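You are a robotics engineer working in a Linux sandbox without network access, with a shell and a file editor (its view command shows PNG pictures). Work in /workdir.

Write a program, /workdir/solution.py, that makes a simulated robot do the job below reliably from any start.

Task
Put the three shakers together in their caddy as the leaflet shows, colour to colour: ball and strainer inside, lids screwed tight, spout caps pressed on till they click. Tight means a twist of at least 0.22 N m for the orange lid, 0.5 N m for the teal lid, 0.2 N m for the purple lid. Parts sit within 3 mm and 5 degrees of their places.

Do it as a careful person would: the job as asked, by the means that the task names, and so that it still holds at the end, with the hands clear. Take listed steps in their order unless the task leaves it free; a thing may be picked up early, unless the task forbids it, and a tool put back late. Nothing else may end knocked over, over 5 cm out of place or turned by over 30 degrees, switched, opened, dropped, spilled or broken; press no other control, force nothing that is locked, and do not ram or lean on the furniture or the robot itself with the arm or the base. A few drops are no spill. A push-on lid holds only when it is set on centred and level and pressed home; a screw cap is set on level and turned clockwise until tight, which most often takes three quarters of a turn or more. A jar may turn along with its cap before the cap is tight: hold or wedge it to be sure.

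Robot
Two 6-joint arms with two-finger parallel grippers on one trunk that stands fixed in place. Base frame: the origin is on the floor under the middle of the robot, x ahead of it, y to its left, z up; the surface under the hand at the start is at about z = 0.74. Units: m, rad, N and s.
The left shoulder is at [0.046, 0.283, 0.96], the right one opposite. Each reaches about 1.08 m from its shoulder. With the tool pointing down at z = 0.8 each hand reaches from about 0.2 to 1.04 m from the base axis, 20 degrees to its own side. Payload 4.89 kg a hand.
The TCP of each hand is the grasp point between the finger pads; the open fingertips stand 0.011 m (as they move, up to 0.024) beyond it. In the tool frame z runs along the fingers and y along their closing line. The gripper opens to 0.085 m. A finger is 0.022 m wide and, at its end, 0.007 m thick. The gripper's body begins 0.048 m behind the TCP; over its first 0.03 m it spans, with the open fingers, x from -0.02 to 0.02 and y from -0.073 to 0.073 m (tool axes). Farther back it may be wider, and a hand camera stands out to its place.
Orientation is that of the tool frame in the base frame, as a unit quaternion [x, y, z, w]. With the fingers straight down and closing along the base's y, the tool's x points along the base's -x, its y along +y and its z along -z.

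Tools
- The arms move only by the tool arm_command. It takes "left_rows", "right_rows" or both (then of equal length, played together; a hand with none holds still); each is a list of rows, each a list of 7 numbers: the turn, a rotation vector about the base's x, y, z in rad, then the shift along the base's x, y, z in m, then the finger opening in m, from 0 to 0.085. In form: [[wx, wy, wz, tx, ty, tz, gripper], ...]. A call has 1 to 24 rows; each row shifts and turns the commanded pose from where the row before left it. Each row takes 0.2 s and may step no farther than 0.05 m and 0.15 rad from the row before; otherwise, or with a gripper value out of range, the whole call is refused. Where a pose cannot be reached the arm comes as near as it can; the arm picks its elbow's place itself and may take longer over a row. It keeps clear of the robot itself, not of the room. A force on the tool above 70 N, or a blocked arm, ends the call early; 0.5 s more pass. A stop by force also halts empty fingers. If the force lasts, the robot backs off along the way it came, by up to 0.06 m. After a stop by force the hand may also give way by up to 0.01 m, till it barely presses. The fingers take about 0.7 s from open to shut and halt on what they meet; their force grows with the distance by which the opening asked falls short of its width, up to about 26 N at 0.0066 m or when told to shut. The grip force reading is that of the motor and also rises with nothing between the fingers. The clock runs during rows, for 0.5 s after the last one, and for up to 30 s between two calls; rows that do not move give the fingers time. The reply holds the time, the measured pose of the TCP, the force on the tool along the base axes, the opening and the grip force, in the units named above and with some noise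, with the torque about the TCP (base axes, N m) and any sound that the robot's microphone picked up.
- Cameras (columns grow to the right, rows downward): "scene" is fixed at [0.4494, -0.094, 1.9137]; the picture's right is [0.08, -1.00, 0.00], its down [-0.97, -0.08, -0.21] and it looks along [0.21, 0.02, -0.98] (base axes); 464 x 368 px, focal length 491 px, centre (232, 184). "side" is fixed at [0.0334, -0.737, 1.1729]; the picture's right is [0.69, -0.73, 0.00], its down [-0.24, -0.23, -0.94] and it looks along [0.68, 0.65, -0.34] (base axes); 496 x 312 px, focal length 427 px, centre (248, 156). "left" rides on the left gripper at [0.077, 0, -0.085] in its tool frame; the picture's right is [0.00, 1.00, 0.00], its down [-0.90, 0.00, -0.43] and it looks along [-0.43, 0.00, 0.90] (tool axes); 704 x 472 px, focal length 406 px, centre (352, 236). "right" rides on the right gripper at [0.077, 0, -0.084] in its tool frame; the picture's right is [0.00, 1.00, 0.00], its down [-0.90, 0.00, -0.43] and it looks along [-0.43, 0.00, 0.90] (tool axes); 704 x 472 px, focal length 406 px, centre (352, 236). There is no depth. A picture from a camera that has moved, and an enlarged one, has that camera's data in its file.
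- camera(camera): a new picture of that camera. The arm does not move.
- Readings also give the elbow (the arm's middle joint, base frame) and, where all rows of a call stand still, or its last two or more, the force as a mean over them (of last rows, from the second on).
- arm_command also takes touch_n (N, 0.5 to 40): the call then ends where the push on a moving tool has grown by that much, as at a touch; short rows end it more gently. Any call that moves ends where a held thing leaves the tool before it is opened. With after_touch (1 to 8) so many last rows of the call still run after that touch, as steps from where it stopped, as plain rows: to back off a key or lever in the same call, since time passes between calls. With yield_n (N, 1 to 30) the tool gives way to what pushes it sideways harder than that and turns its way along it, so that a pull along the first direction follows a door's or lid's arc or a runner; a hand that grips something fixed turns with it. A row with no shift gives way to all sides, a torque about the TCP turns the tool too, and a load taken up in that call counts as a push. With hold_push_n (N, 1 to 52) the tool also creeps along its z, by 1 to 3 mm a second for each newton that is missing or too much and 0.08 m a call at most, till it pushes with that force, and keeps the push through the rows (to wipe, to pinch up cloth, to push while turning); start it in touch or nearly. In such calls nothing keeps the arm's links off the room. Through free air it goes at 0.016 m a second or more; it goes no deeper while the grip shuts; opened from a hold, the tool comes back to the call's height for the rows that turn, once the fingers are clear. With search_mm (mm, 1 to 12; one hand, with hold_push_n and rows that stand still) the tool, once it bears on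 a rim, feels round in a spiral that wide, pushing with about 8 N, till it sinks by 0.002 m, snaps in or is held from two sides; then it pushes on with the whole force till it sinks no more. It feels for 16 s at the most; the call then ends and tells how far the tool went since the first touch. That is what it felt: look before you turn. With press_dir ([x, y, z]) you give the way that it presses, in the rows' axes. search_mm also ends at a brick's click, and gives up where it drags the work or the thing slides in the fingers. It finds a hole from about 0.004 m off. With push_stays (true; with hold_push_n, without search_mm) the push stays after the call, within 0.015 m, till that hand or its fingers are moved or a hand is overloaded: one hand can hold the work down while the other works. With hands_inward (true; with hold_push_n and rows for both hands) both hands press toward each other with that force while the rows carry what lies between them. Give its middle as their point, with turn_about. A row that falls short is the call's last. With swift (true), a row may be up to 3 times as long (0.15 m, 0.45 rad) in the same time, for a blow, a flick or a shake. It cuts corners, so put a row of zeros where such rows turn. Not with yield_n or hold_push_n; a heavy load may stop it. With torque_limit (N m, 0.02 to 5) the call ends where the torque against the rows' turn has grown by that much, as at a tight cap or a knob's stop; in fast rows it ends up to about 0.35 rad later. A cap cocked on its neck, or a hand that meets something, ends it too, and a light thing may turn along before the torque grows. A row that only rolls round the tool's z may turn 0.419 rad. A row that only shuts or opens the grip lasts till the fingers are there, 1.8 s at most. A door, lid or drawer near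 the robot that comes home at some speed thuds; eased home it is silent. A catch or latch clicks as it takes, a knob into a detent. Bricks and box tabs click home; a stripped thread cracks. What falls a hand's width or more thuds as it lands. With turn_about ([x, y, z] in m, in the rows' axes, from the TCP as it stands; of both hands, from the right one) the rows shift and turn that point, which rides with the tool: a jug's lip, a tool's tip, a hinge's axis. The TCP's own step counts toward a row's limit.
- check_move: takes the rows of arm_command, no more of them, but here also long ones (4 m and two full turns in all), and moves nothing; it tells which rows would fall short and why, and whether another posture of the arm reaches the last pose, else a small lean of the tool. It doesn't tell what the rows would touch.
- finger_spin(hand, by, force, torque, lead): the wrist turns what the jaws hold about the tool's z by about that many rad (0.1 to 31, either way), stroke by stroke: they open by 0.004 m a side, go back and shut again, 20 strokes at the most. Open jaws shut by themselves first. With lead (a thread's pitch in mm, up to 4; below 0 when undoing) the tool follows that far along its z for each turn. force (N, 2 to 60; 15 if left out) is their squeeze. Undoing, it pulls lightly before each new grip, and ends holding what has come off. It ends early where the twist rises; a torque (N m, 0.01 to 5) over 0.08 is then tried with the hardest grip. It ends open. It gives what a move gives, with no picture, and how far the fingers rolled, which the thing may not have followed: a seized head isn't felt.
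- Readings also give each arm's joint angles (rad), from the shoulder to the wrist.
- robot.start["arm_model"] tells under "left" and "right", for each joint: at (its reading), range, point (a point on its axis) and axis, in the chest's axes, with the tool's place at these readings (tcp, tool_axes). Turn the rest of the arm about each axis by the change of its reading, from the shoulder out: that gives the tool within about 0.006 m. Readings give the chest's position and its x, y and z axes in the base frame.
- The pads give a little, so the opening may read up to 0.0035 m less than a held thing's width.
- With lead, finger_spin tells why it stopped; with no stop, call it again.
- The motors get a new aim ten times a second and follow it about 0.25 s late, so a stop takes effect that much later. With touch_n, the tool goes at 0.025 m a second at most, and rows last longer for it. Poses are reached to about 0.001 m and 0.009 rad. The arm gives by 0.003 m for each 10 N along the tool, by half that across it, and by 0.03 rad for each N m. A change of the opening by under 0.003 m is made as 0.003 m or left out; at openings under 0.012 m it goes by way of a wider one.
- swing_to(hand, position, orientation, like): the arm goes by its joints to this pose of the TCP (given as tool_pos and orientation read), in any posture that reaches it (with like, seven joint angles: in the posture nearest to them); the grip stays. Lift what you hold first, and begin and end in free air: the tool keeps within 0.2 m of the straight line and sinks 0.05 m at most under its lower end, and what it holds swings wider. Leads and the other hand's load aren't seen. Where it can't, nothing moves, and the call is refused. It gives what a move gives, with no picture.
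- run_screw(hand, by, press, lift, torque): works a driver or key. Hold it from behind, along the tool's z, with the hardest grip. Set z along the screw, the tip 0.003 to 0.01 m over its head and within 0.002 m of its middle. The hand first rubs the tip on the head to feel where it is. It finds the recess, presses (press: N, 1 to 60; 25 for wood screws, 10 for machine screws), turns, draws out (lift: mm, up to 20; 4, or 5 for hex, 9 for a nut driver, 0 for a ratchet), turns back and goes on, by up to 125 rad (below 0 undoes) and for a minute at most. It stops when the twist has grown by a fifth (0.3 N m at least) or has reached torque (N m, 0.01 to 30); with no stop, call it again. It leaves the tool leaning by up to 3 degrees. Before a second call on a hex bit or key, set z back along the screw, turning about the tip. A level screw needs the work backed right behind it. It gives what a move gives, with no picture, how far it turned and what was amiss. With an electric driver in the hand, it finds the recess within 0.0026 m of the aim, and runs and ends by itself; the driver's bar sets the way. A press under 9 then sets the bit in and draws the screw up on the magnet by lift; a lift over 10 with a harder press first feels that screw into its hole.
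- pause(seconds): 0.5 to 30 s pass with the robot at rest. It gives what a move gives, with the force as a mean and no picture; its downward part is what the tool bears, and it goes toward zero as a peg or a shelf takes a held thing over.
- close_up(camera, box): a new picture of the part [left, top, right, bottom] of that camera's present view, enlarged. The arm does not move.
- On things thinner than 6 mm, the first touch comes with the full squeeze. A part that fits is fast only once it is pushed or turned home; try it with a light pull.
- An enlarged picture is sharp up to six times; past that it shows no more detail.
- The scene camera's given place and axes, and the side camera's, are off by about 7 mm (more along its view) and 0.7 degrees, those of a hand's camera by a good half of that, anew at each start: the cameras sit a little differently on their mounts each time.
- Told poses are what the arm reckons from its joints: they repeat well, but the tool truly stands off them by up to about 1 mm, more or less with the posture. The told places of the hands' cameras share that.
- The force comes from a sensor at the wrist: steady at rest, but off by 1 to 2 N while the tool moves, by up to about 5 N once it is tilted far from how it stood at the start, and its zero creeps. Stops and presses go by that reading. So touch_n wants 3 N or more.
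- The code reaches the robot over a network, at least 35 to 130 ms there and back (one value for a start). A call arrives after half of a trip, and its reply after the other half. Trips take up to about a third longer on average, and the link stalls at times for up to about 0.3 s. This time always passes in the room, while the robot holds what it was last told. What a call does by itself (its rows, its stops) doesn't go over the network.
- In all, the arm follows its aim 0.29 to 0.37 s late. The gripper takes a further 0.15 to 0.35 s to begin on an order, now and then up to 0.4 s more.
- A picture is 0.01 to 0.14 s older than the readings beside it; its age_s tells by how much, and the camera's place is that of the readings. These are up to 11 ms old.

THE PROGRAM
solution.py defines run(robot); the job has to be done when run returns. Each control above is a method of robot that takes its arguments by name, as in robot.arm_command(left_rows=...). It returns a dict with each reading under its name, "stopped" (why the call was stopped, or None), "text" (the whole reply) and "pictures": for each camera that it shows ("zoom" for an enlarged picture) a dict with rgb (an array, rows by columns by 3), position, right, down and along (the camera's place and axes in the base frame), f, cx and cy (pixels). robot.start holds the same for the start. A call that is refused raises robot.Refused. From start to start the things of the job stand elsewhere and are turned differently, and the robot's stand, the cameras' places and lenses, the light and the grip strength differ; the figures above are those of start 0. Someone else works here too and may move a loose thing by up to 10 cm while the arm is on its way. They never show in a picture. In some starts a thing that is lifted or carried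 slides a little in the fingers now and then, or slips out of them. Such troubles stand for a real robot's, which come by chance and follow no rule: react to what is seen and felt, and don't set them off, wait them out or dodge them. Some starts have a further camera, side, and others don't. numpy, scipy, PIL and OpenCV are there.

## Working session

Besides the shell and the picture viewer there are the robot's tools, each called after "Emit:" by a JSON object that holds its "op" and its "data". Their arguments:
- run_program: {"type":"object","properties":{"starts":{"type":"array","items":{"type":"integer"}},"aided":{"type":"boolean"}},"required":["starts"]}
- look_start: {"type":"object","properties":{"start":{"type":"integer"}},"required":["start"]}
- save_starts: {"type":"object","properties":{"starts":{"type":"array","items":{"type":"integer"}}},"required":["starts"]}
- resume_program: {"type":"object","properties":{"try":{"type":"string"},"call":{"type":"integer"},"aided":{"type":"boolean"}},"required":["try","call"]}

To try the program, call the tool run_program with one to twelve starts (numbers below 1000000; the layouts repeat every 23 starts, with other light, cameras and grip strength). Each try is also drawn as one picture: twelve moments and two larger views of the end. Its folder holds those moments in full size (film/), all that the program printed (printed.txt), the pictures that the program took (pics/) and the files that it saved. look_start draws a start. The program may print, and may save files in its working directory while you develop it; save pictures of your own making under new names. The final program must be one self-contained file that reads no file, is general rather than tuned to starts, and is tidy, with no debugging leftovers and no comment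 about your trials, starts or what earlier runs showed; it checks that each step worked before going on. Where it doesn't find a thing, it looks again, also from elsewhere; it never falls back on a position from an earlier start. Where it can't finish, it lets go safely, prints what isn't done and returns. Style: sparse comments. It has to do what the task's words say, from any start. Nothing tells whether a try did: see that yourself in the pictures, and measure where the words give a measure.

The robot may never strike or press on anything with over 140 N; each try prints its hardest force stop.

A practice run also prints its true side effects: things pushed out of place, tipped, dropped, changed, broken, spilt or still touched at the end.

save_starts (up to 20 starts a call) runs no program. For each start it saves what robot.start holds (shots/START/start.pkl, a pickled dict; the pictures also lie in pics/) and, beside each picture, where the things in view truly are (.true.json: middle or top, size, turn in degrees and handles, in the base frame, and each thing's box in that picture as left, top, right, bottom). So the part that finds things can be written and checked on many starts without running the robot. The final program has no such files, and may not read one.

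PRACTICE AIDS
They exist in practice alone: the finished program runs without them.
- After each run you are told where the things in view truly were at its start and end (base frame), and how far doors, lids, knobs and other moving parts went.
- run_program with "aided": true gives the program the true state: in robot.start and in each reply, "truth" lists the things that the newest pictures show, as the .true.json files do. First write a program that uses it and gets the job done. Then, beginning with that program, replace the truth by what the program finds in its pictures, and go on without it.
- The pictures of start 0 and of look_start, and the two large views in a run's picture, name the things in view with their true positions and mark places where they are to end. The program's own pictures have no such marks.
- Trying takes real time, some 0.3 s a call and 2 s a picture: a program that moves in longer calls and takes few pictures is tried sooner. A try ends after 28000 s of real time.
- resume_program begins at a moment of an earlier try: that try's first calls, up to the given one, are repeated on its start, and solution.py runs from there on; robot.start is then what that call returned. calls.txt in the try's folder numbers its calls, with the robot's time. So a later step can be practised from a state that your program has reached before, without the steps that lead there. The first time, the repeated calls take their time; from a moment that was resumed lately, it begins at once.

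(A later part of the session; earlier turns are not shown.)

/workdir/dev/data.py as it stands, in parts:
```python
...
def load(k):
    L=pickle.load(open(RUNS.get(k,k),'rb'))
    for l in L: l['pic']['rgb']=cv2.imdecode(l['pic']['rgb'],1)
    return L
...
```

View /workdir/tmp/a.png

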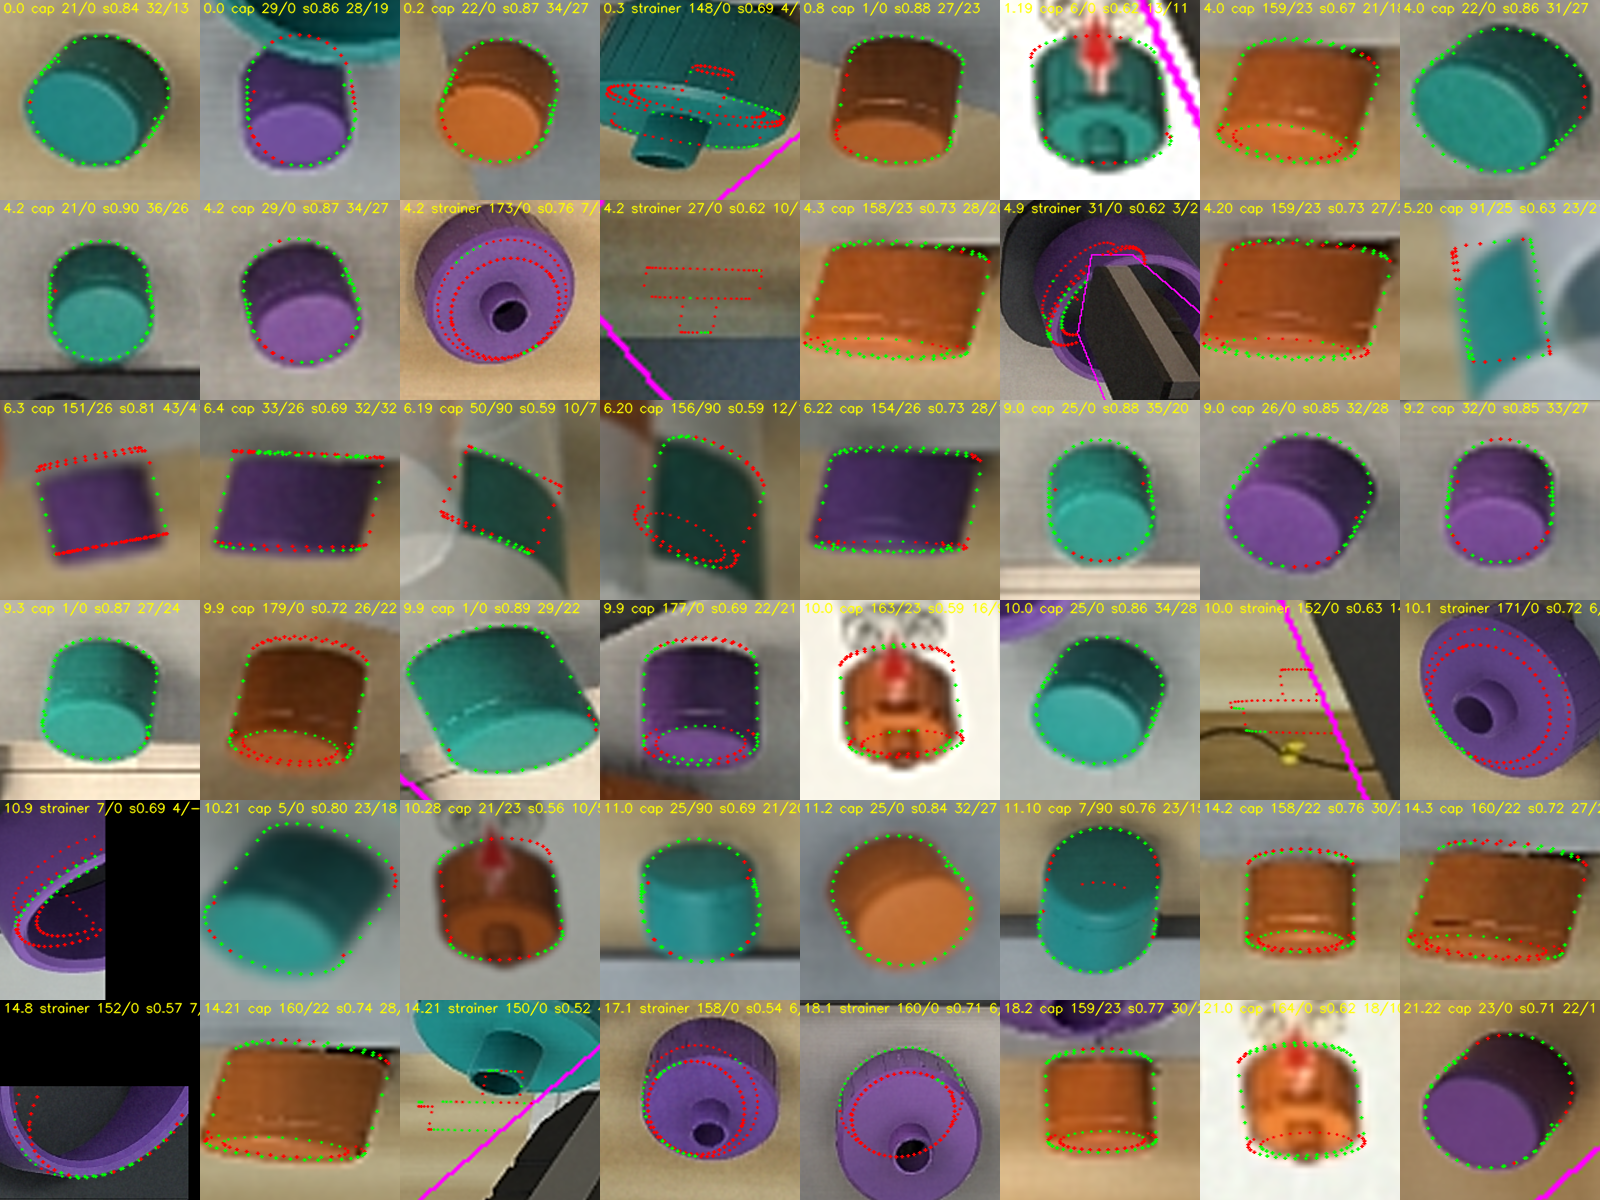

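```bash
cd /workdir && df -h . | tail -1; du -sh runs; ls runs/013_start1 runs/013_start1/pics | head -20; head -5 runs/013_start1/calls.txt | cut -c1-250; python -c "
import pickle
s=pickle.load(open('shots/0/start.pkl','rb')); print(s['arm_model']['left']['range'], s['arm_model']['right']['range']); print(s.keys())"; grep -h -o "stopped[^.]*\." runs/00*/printed.txt | sort | uniq -c | sort -rn | head; cat base_exp.py | head -60
```

```text
/dev/vda        252G  2.1G   80G   3% /
620M	runs
runs/013_start1:
calls.txt
film
film.png
log.pkl
pics
printed.txt
solution.py

runs/013_start1/pics:
000_left.json
000_left.png
000_right.json
000_right.png
000_scene.json
000_scene.png
000_side.json
000_side.png
003_right.json
003_right.png
1 2.1 s arm_command
2 3.9 s arm_command
3 4.0 s camera
4 6.3 s arm_command
5 6.5 s camera
[[-2.96706, 2.96706], [-1.65806, 1.95477], [0.0, 0.0], [0.03491, 2.86234], [-1.15192, 4.76475], [-2.96706, 2.96706], [-3.05433, 3.05433]] [[-2.96706, 2.96706], [-1.65806, 1.95477], [0.0, 0.0], [0.03491, 2.86234], [-1.15192, 4.76475], [-2.96706, 2.96706], [-3.05433, 3.05433]]
dict_keys(['stopped', 'text', 't', 'left_tool_pos', 'left_orientation', 'left_contact_force', 'left_moment', 'left_gripper_width', 'left_grip_force', 'left_joint angles', 'left_elbow', 'right_tool_pos', 'right_orientation', 'right_contact_force', 'right_moment', 'right_gripper_width', 'right_grip_force', 'right_joint angles', 'right_elbow', 'chest position', 'chest axes', 'pictures', 'arm_model'])
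      7 stopped', 'text', '4.
      2 stopped', 'text', '5.
      2 stopped', 'text', '2.
      1 stopped': None, 't': 1.
      1 stopped': None, '2.
import time, pickle, os
import numpy as np
from scipy.spatial.transform import Rotation as Rot
np.set_printoptions(precision=4, suppress=True, linewidth=200)
def down(yaw=0., lean=0., az=0.):
    R = Rot.from_euler('z', yaw).as_matrix() @ np.diag([-1., 1, -1])
    return Rot.from_rotvec(lean*np.array([-np.sin(az), np.cos(az), 0])).as_matrix() @ R
class B:
    def __init__(s, robot):
        s.r = robot; s.last = dict(robot.start); s.g = {h: min(.085, robot.start[h+'_gripper_width']) for h in ('left', 'right')}; s.log = []; s.t0 = time.time()
    def pose(s, h):
        return np.array(s.last[h+'_tool_pos']), Rot.from_quat(s.last[h+'_orientation']).as_matrix()
    def call(s, name, **k):
        t = time.time(); r = getattr(s.r, name)(**k)
        s.last.update(r); s.dt = time.time()-t
        return r
    def show(s, h, tag=''):
        l = s.last
        extra = [x for x in l['text'].split('\n') if not x.startswith(('t:', 'left_', 'right_', 'chest', 'left joints', 'right joints'))]
        print(f"{tag:14s} t={l['t']} real={s.dt:.1f} p={l[h+'_tool_pos']} q={l[h+'_orientation']} F={l[h+'_contact_force']} M={l[h+'_moment']} w={l[h+'_gripper_width']} gf={l[h+'_grip_force']} stop={(l['stopped'] or '')[:90]} {[x[:250] for x in extra if not x.startswith('stopped')]}")
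    def move(s, h, p=None, R=None, g=None, step=.045, rstep=.14, tail=0, tag='', **k):
        p0, R0 = s.pose(h)
        p = p0 if p is None else np.array(p, float); R = R0 if R is None else R
        if g is not None: s.g[h] = g
        w = Rot.from_matrix(R @ R0.T).as_rotvec(); d = p-p0
        n = int(max(1, np.ceil(np.linalg.norm(d)/step), np.ceil(np.linalg.norm(w)/rstep)))
        rows = [[*(w/n), *(d/n), s.g[h]]]*n + [[0]*6+[s.g[h]]]*tail
        rows = [[float(x) for x in r] for r in rows]
        while rows:
            r = s.call('arm_command', **{h+'_rows': rows[:24]}, **k); rows = rows[24:]
            if r['stopped']: break
        s.show(h, tag or 'move')
        return r
    def grip(s, h, g, **k):
        s.g[h] = g
        r = s.call('arm_command', **{h+'_rows': [[0]*6+[g]]}, **k); s.show(h, 'grip'); return r
    def pic(s, cam, box=None, tag=''):
        r = s.call('close_up', camera=cam, box=[int(b) for b in box]) if box is not None else s.call('camera', camera=cam)
        p = list(r['pictures'].values())[0]
        s.log.append(dict(tag=tag, cam=cam, box=box, pic=p, truth=r.get('truth'), state={k: v for k, v in s.last.items() if k not in ('pictures', 'truth')}))
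        return p
    def save(s):
        pickle.dump(s.log, open('log.pkl', 'wb')); print('real total', time.time()-s.t0)
    def truth(s, name):
        return [t for t in s.last['truth'] if t['name'] == name]
def proj(pic, X):
    d = np.array(X)-pic['position']; z = d @ pic['along']
    return np.array([pic['cx']+pic['f']*(d @ pic['right'])/z, pic['cy']+pic['f']*(d @ pic['down'])/z]), z
def look(target, dist, yaw=0., pitch=0.):
    # camera axis tilted by pitch from straight down, toward the heading yaw
    R = Rot.from_euler('z', yaw).as_matrix() @ Rot.from_euler('y', 0.443-pitch).as_matrix() @ np.diag([-1., 1, -1])
    along = R @ np.array([-0.4286, 0, 0.9035])
    return np.array(target)-dist*along-R @ np.array([.077, 0, -.085]), R
```

```bash
cd /workdir && for r in 006 007 008 009 010; do ls -d runs/${r}* 2>/dev/null; done; tail -n 45 runs/009_start2/printed.txt | cut -c1-220
```

```text
runs/006_start2
runs/007_start2
runs/008_start2
runs/009_start2
runs/010_start2
               t=178.6 real=2.0 p=[0.5836, -0.153, 0.8772] q=[0.234, 0.972, -0.002, -0.003] F=[-3.4, -3.3, -0.1] M=[-0.04, -0.1, 1.26] w=0.0604 gf=39.9 stop= []
grip           t=179.9 real=2.6 p=[0.5841, -0.1519, 0.8775] q=[0.251, 0.968, -0.001, 0.001] F=[-0.3, -0.6, -0.2] M=[0.07, -0.02, 0.01] w=0.0699 gf=0.0 stop= []
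grip           t=181.2 real=1.5 p=[0.5767, -0.1529, 0.8197] q=[0.0, 0.885, 0.0, 0.465] F=[1.8, 2.3, 0.8] M=[-0.19, 0.25, -0.26] w=0.0684 gf=0.0 stop= []
move           t=182.6 real=0.8 p=[0.4951, -0.153, 0.8766] q=[0.0, 0.885, -0.001, 0.465] F=[1.7, 2.7, 1.2] M=[-0.22, 0.3, -0.28] w=0.0684 gf=0.0 stop= []
move           t=185.1 real=1.3 p=[0.4492, 0.1995, 0.9999] q=[0.001, 1.0, -0.001, -0.002] F=[-0.6, 0.0, 0.2] M=[-0.01, -0.06, -0.01] w=0.0684 gf=0.1 stop= []
move           t=186.7 real=0.7 p=[0.5839, -0.1525, 0.9593] q=[0.001, 1.0, 0.003, -0.001] F=[-0.1, -0.3, -0.3] M=[0.05, -0.03, -0.01] w=0.0699 gf=0.0 stop= []
move           t=188.4 real=1.0 p=[0.6756, -0.3378, 0.9595] q=[0.002, 1.0, 0.004, -0.002] F=[0.1, -0.6, 0.2] M=[0.08, 0.01, -0.01] w=0.0699 gf=0.1 stop= []
move           t=189.7 real=0.8 p=[0.6755, -0.3365, 0.8508] q=[0.002, 1.0, 0.004, -0.003] F=[-0.3, -0.5, -0.2] M=[0.06, -0.08, -0.01] w=0.0448 gf=0.1 stop= []
move           t=191.1 real=0.6 p=[0.6766, -0.3371, 0.7758] q=[0.002, 1.0, 0.004, -0.002] F=[-0.3, -0.3, 0.3] M=[0.03, -0.05, 0.0] w=0.0448 gf=0.1 stop= []
grip           t=193.4 real=1.3 p=[0.6766, -0.3372, 0.7758] q=[0.002, 1.0, 0.004, -0.002] F=[-0.3, -0.3, -0.1] M=[0.02, -0.06, 0.01] w=0.0256 gf=40.5 stop= []
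move           t=195.1 real=1.4 p=[0.6756, -0.337, 0.9596] q=[0.002, 1.0, 0.004, -0.003] F=[-0.1, -0.3, -0.5] M=[0.05, 0.0, -0.01] w=0.0256 gf=40.8 stop= []
move           t=196.9 real=1.6 p=[0.584, -0.153, 0.9599] q=[0.002, 1.0, 0.001, -0.001] F=[-0.3, -0.8, -0.4] M=[0.14, -0.06, 0.0] w=0.0256 gf=40.5 stop= []
move           t=198.0 real=1.3 p=[0.5834, -0.1529, 0.9405] q=[0.002, 1.0, 0.002, 0.0] F=[-0.4, -0.4, -0.2] M=[0.05, -0.07, -0.02] w=0.0256 gf=40.9 stop= []
move           t=200.4 real=2.7 p=[0.5835, -0.153, 0.9121] q=[0.002, 1.0, 0.002, -0.001] F=[-0.5, -0.3, 1.2] M=[0.09, -0.02, 0.0] w=0.0256 gf=41.2 stop=stopped in row 9 (right hand): the force on the tool changed by as m
   TRUTH [('shaker caddy', [0.583, -0.153, 0.766], -92.0, 0), ('teal lid', [0.583, -0.153, 0.874], -76.0, 0), ('teal spout cap', [0.583, -0.153, 0.894], -128.0, 0)]
press          t=201.9 real=1.6 p=[0.5836, -0.1529, 0.9119] q=[0.002, 1.0, 0.002, 0.0] F=[-0.3, -0.6, 4.1] M=[0.1, 0.04, 0.01] w=0.0256 gf=41.1 stop= []
press          t=203.2 real=1.7 p=[0.5838, -0.1528, 0.9118] q=[0.002, 1.0, 0.002, 0.0] F=[-0.3, -0.4, 6.7] M=[0.05, 0.06, 0.0] w=0.0256 gf=40.9 stop= []
press          t=204.6 real=1.7 p=[0.584, -0.1528, 0.9116] q=[0.002, 1.0, 0.002, 0.0] F=[-0.8, -0.6, 8.9] M=[0.08, 0.02, 0.0] w=0.0256 gf=40.9 stop= []
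press          t=205.9 real=2.1 p=[0.5833, -0.1522, 0.9104] q=[0.002, 1.0, 0.002, -0.001] F=[-1.2, -0.7, 11.7] M=[0.05, 0.12, 0.0] w=0.0256 gf=40.6 stop= ['heard: snap']
press          t=207.2 real=1.8 p=[0.5836, -0.1526, 0.9103] q=[0.002, 1.0, 0.003, -0.001] F=[-1.1, -0.1, 13.4] M=[0.13, 0.17, 0.0] w=0.0256 gf=40.6 stop= []
press          t=208.6 real=1.7 p=[0.5843, -0.1525, 0.9105] q=[0.002, 1.0, 0.002, 0.0] F=[-2.2, -1.1, 18.0] M=[0.12, 0.11, 0.01] w=0.0256 gf=41.3 stop= []
press          t=209.9 real=2.0 p=[0.5841, -0.1528, 0.9104] q=[0.002, 1.0, 0.003, 0.001] F=[-1.3, -0.5, 20.3] M=[0.13, 0.1, 0.01] w=0.0256 gf=40.5 stop= []
press          t=211.3 real=1.6 p=[0.5843, -0.1523, 0.9104] q=[0.002, 1.0, 0.002, 0.002] F=[-1.3, -1.5, 24.5] M=[0.05, 0.14, 0.0] w=0.0256 gf=40.3 stop= []
press          t=212.6 real=1.6 p=[0.5846, -0.1526, 0.9103] q=[0.002, 1.0, 0.003, 0.003] F=[-1.3, -0.9, 26.5] M=[0.08, 0.12, 0.01] w=0.0256 gf=40.6 stop= []
press          t=213.9 real=1.6 p=[0.5851, -0.1527, 0.91] q=[0.002, 1.0, 0.003, 0.003] F=[-2.0, -0.3, 28.8] M=[0.03, 0.04, 0.0] w=0.0256 gf=41.1 stop= []
press          t=215.3 real=1.5 p=[0.585, -0.1526, 0.9088] q=[0.002, 1.0, 0.002, 0.005] F=[-1.1, -0.7, 29.9] M=[0.04, 0.04, 0.01] w=0.0256 gf=40.4 stop= []
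press          t=216.6 real=1.6 p=[0.5848, -0.1525, 0.9074] q=[0.002, 1.0, 0.002, 0.005] F=[-1.2, -0.7, 29.9] M=[0.03, -0.06, 0.01] w=0.0256 gf=40.4 stop= []
press          t=218.0 real=1.7 p=[0.5849, -0.1525, 0.9071] q=[0.002, 1.0, 0.002, 0.005] F=[-1.1, -0.4, 32.7] M=[-0.05, 0.0, 0.0] w=0.0256 gf=40.8 stop= []
press          t=219.3 real=1.7 p=[0.5851, -0.1525, 0.9071] q=[0.002, 1.0, 0.002, 0.005] F=[-1.4, -0.8, 35.3] M=[-0.03, 0.03, 0.0] w=0.0256 gf=40.6 stop= []
   TRUTH [('shaker caddy', [0.584, -0.152, 0.766], -92.0, 0), ('teal lid', [0.585, -0.153, 0.874], -76.0, 0), ('teal spout cap', [0.585, -0.153, 0.892], -129.0, 0)]
relax          t=220.8 real=1.8 p=[0.585, -0.1526, 0.9072] q=[0.002, 1.0, 0.002, 0.005] F=[0.1, -0.4, 24.6] M=[0.0, -0.03, 0.01] w=0.0256 gf=40.7 stop= []
grip           t=223.0 real=1.7 p=[0.5849, -0.1527, 0.9075] q=[0.002, 1.0, 0.002, 0.005] F=[-0.3, -0.6, 0.0] M=[0.06, -0.07, -0.02] w=0.0452 gf=0.0 stop= []
move           t=224.1 real=0.5 p=[0.5823, -0.1525, 0.9788] q=[0.002, 1.0, 0.002, 0.002] F=[-0.2, -0.6, -0.2] M=[0.07, -0.01, -0.03] w=0.0452 gf=0.0 stop= []
   TRUTH [('shaker caddy', [0.584, -0.153, 0.766], -92.0, 0), ('teal lid', [0.585, -0.153, 0.874], -76.0, 0), ('teal spout cap', [0.585, -0.153, 0.893], -129.0, 0)]
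move           t=226.2 real=1.0 p=[0.4999, -0.1539, 0.9499] q=[0.001, 0.947, 0.001, 0.32] F=[0.6, 1.5, -2.0] M=[-0.18, -0.08, -0.08] w=0.0452 gf=0.1 stop= []
move           t=228.1 real=0.9 p=[0.5499, -0.1695, 0.9996] q=[-0.001, 1.0, 0.0, -0.001] F=[-0.4, -1.1, -0.4] M=[0.13, -0.08, -0.01] w=0.0851 gf=0.1 stop= []
move           t=231.6 real=1.7 p=[0.5195, 0.1071, 1.2235] q=[0.657, 0.657, -0.262, 0.261] F=[-1.1, 0.2, -0.7] M=[-0.19, -0.1, 0.09] w=0.0684 gf=0.2 stop= []
move           t=235.0 real=1.5 p=[0.5499, -0.1696, 0.9995] q=[0.707, 0.707, 0.0, -0.001] F=[-0.5, 0.0, -0.6] M=[0.0, -0.08, 0.01] w=0.0851 gf=0.0 stop= []
grip           t=236.6 real=0.9 p=[0.5499, -0.1696, 0.9995] q=[0.706, 0.708, 0.0, -0.001] F=[-0.6, -0.2, -0.6] M=[0.04, -0.08, 0.01] w=0.0296 gf=0.0 stop= []
move           t=240.0 real=1.5 p=[0.4998, -0.4509, 1.0499] q=[0.0, 1.0, 0.001, 0.002] F=[-0.5, -0.2, -0.3] M=[0.05, -0.07, 0.01] w=0.0296 gf=0.0 stop= []
move           t=243.5 real=1.8 p=[0.5488, 0.2909, 1.1262] q=[0.04, 0.599, -0.015, 0.799] F=[3.2, 5.0, 1.4] M=[0.15, 0.09, -0.71] w=0.0684 gf=0.1 stop= ['left hand out of reach, approached as far as the arm can: row 14 (
move           t=245.9 real=1.3 p=[0.5501, -0.0008, 1.1197] q=[0.0, 0.584, 0.003, 0.812] F=[3.6, 5.1, 1.3] M=[0.17, 0.06, -0.69] w=0.0684 gf=0.1 stop= []
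real total 67.33530306816101
```

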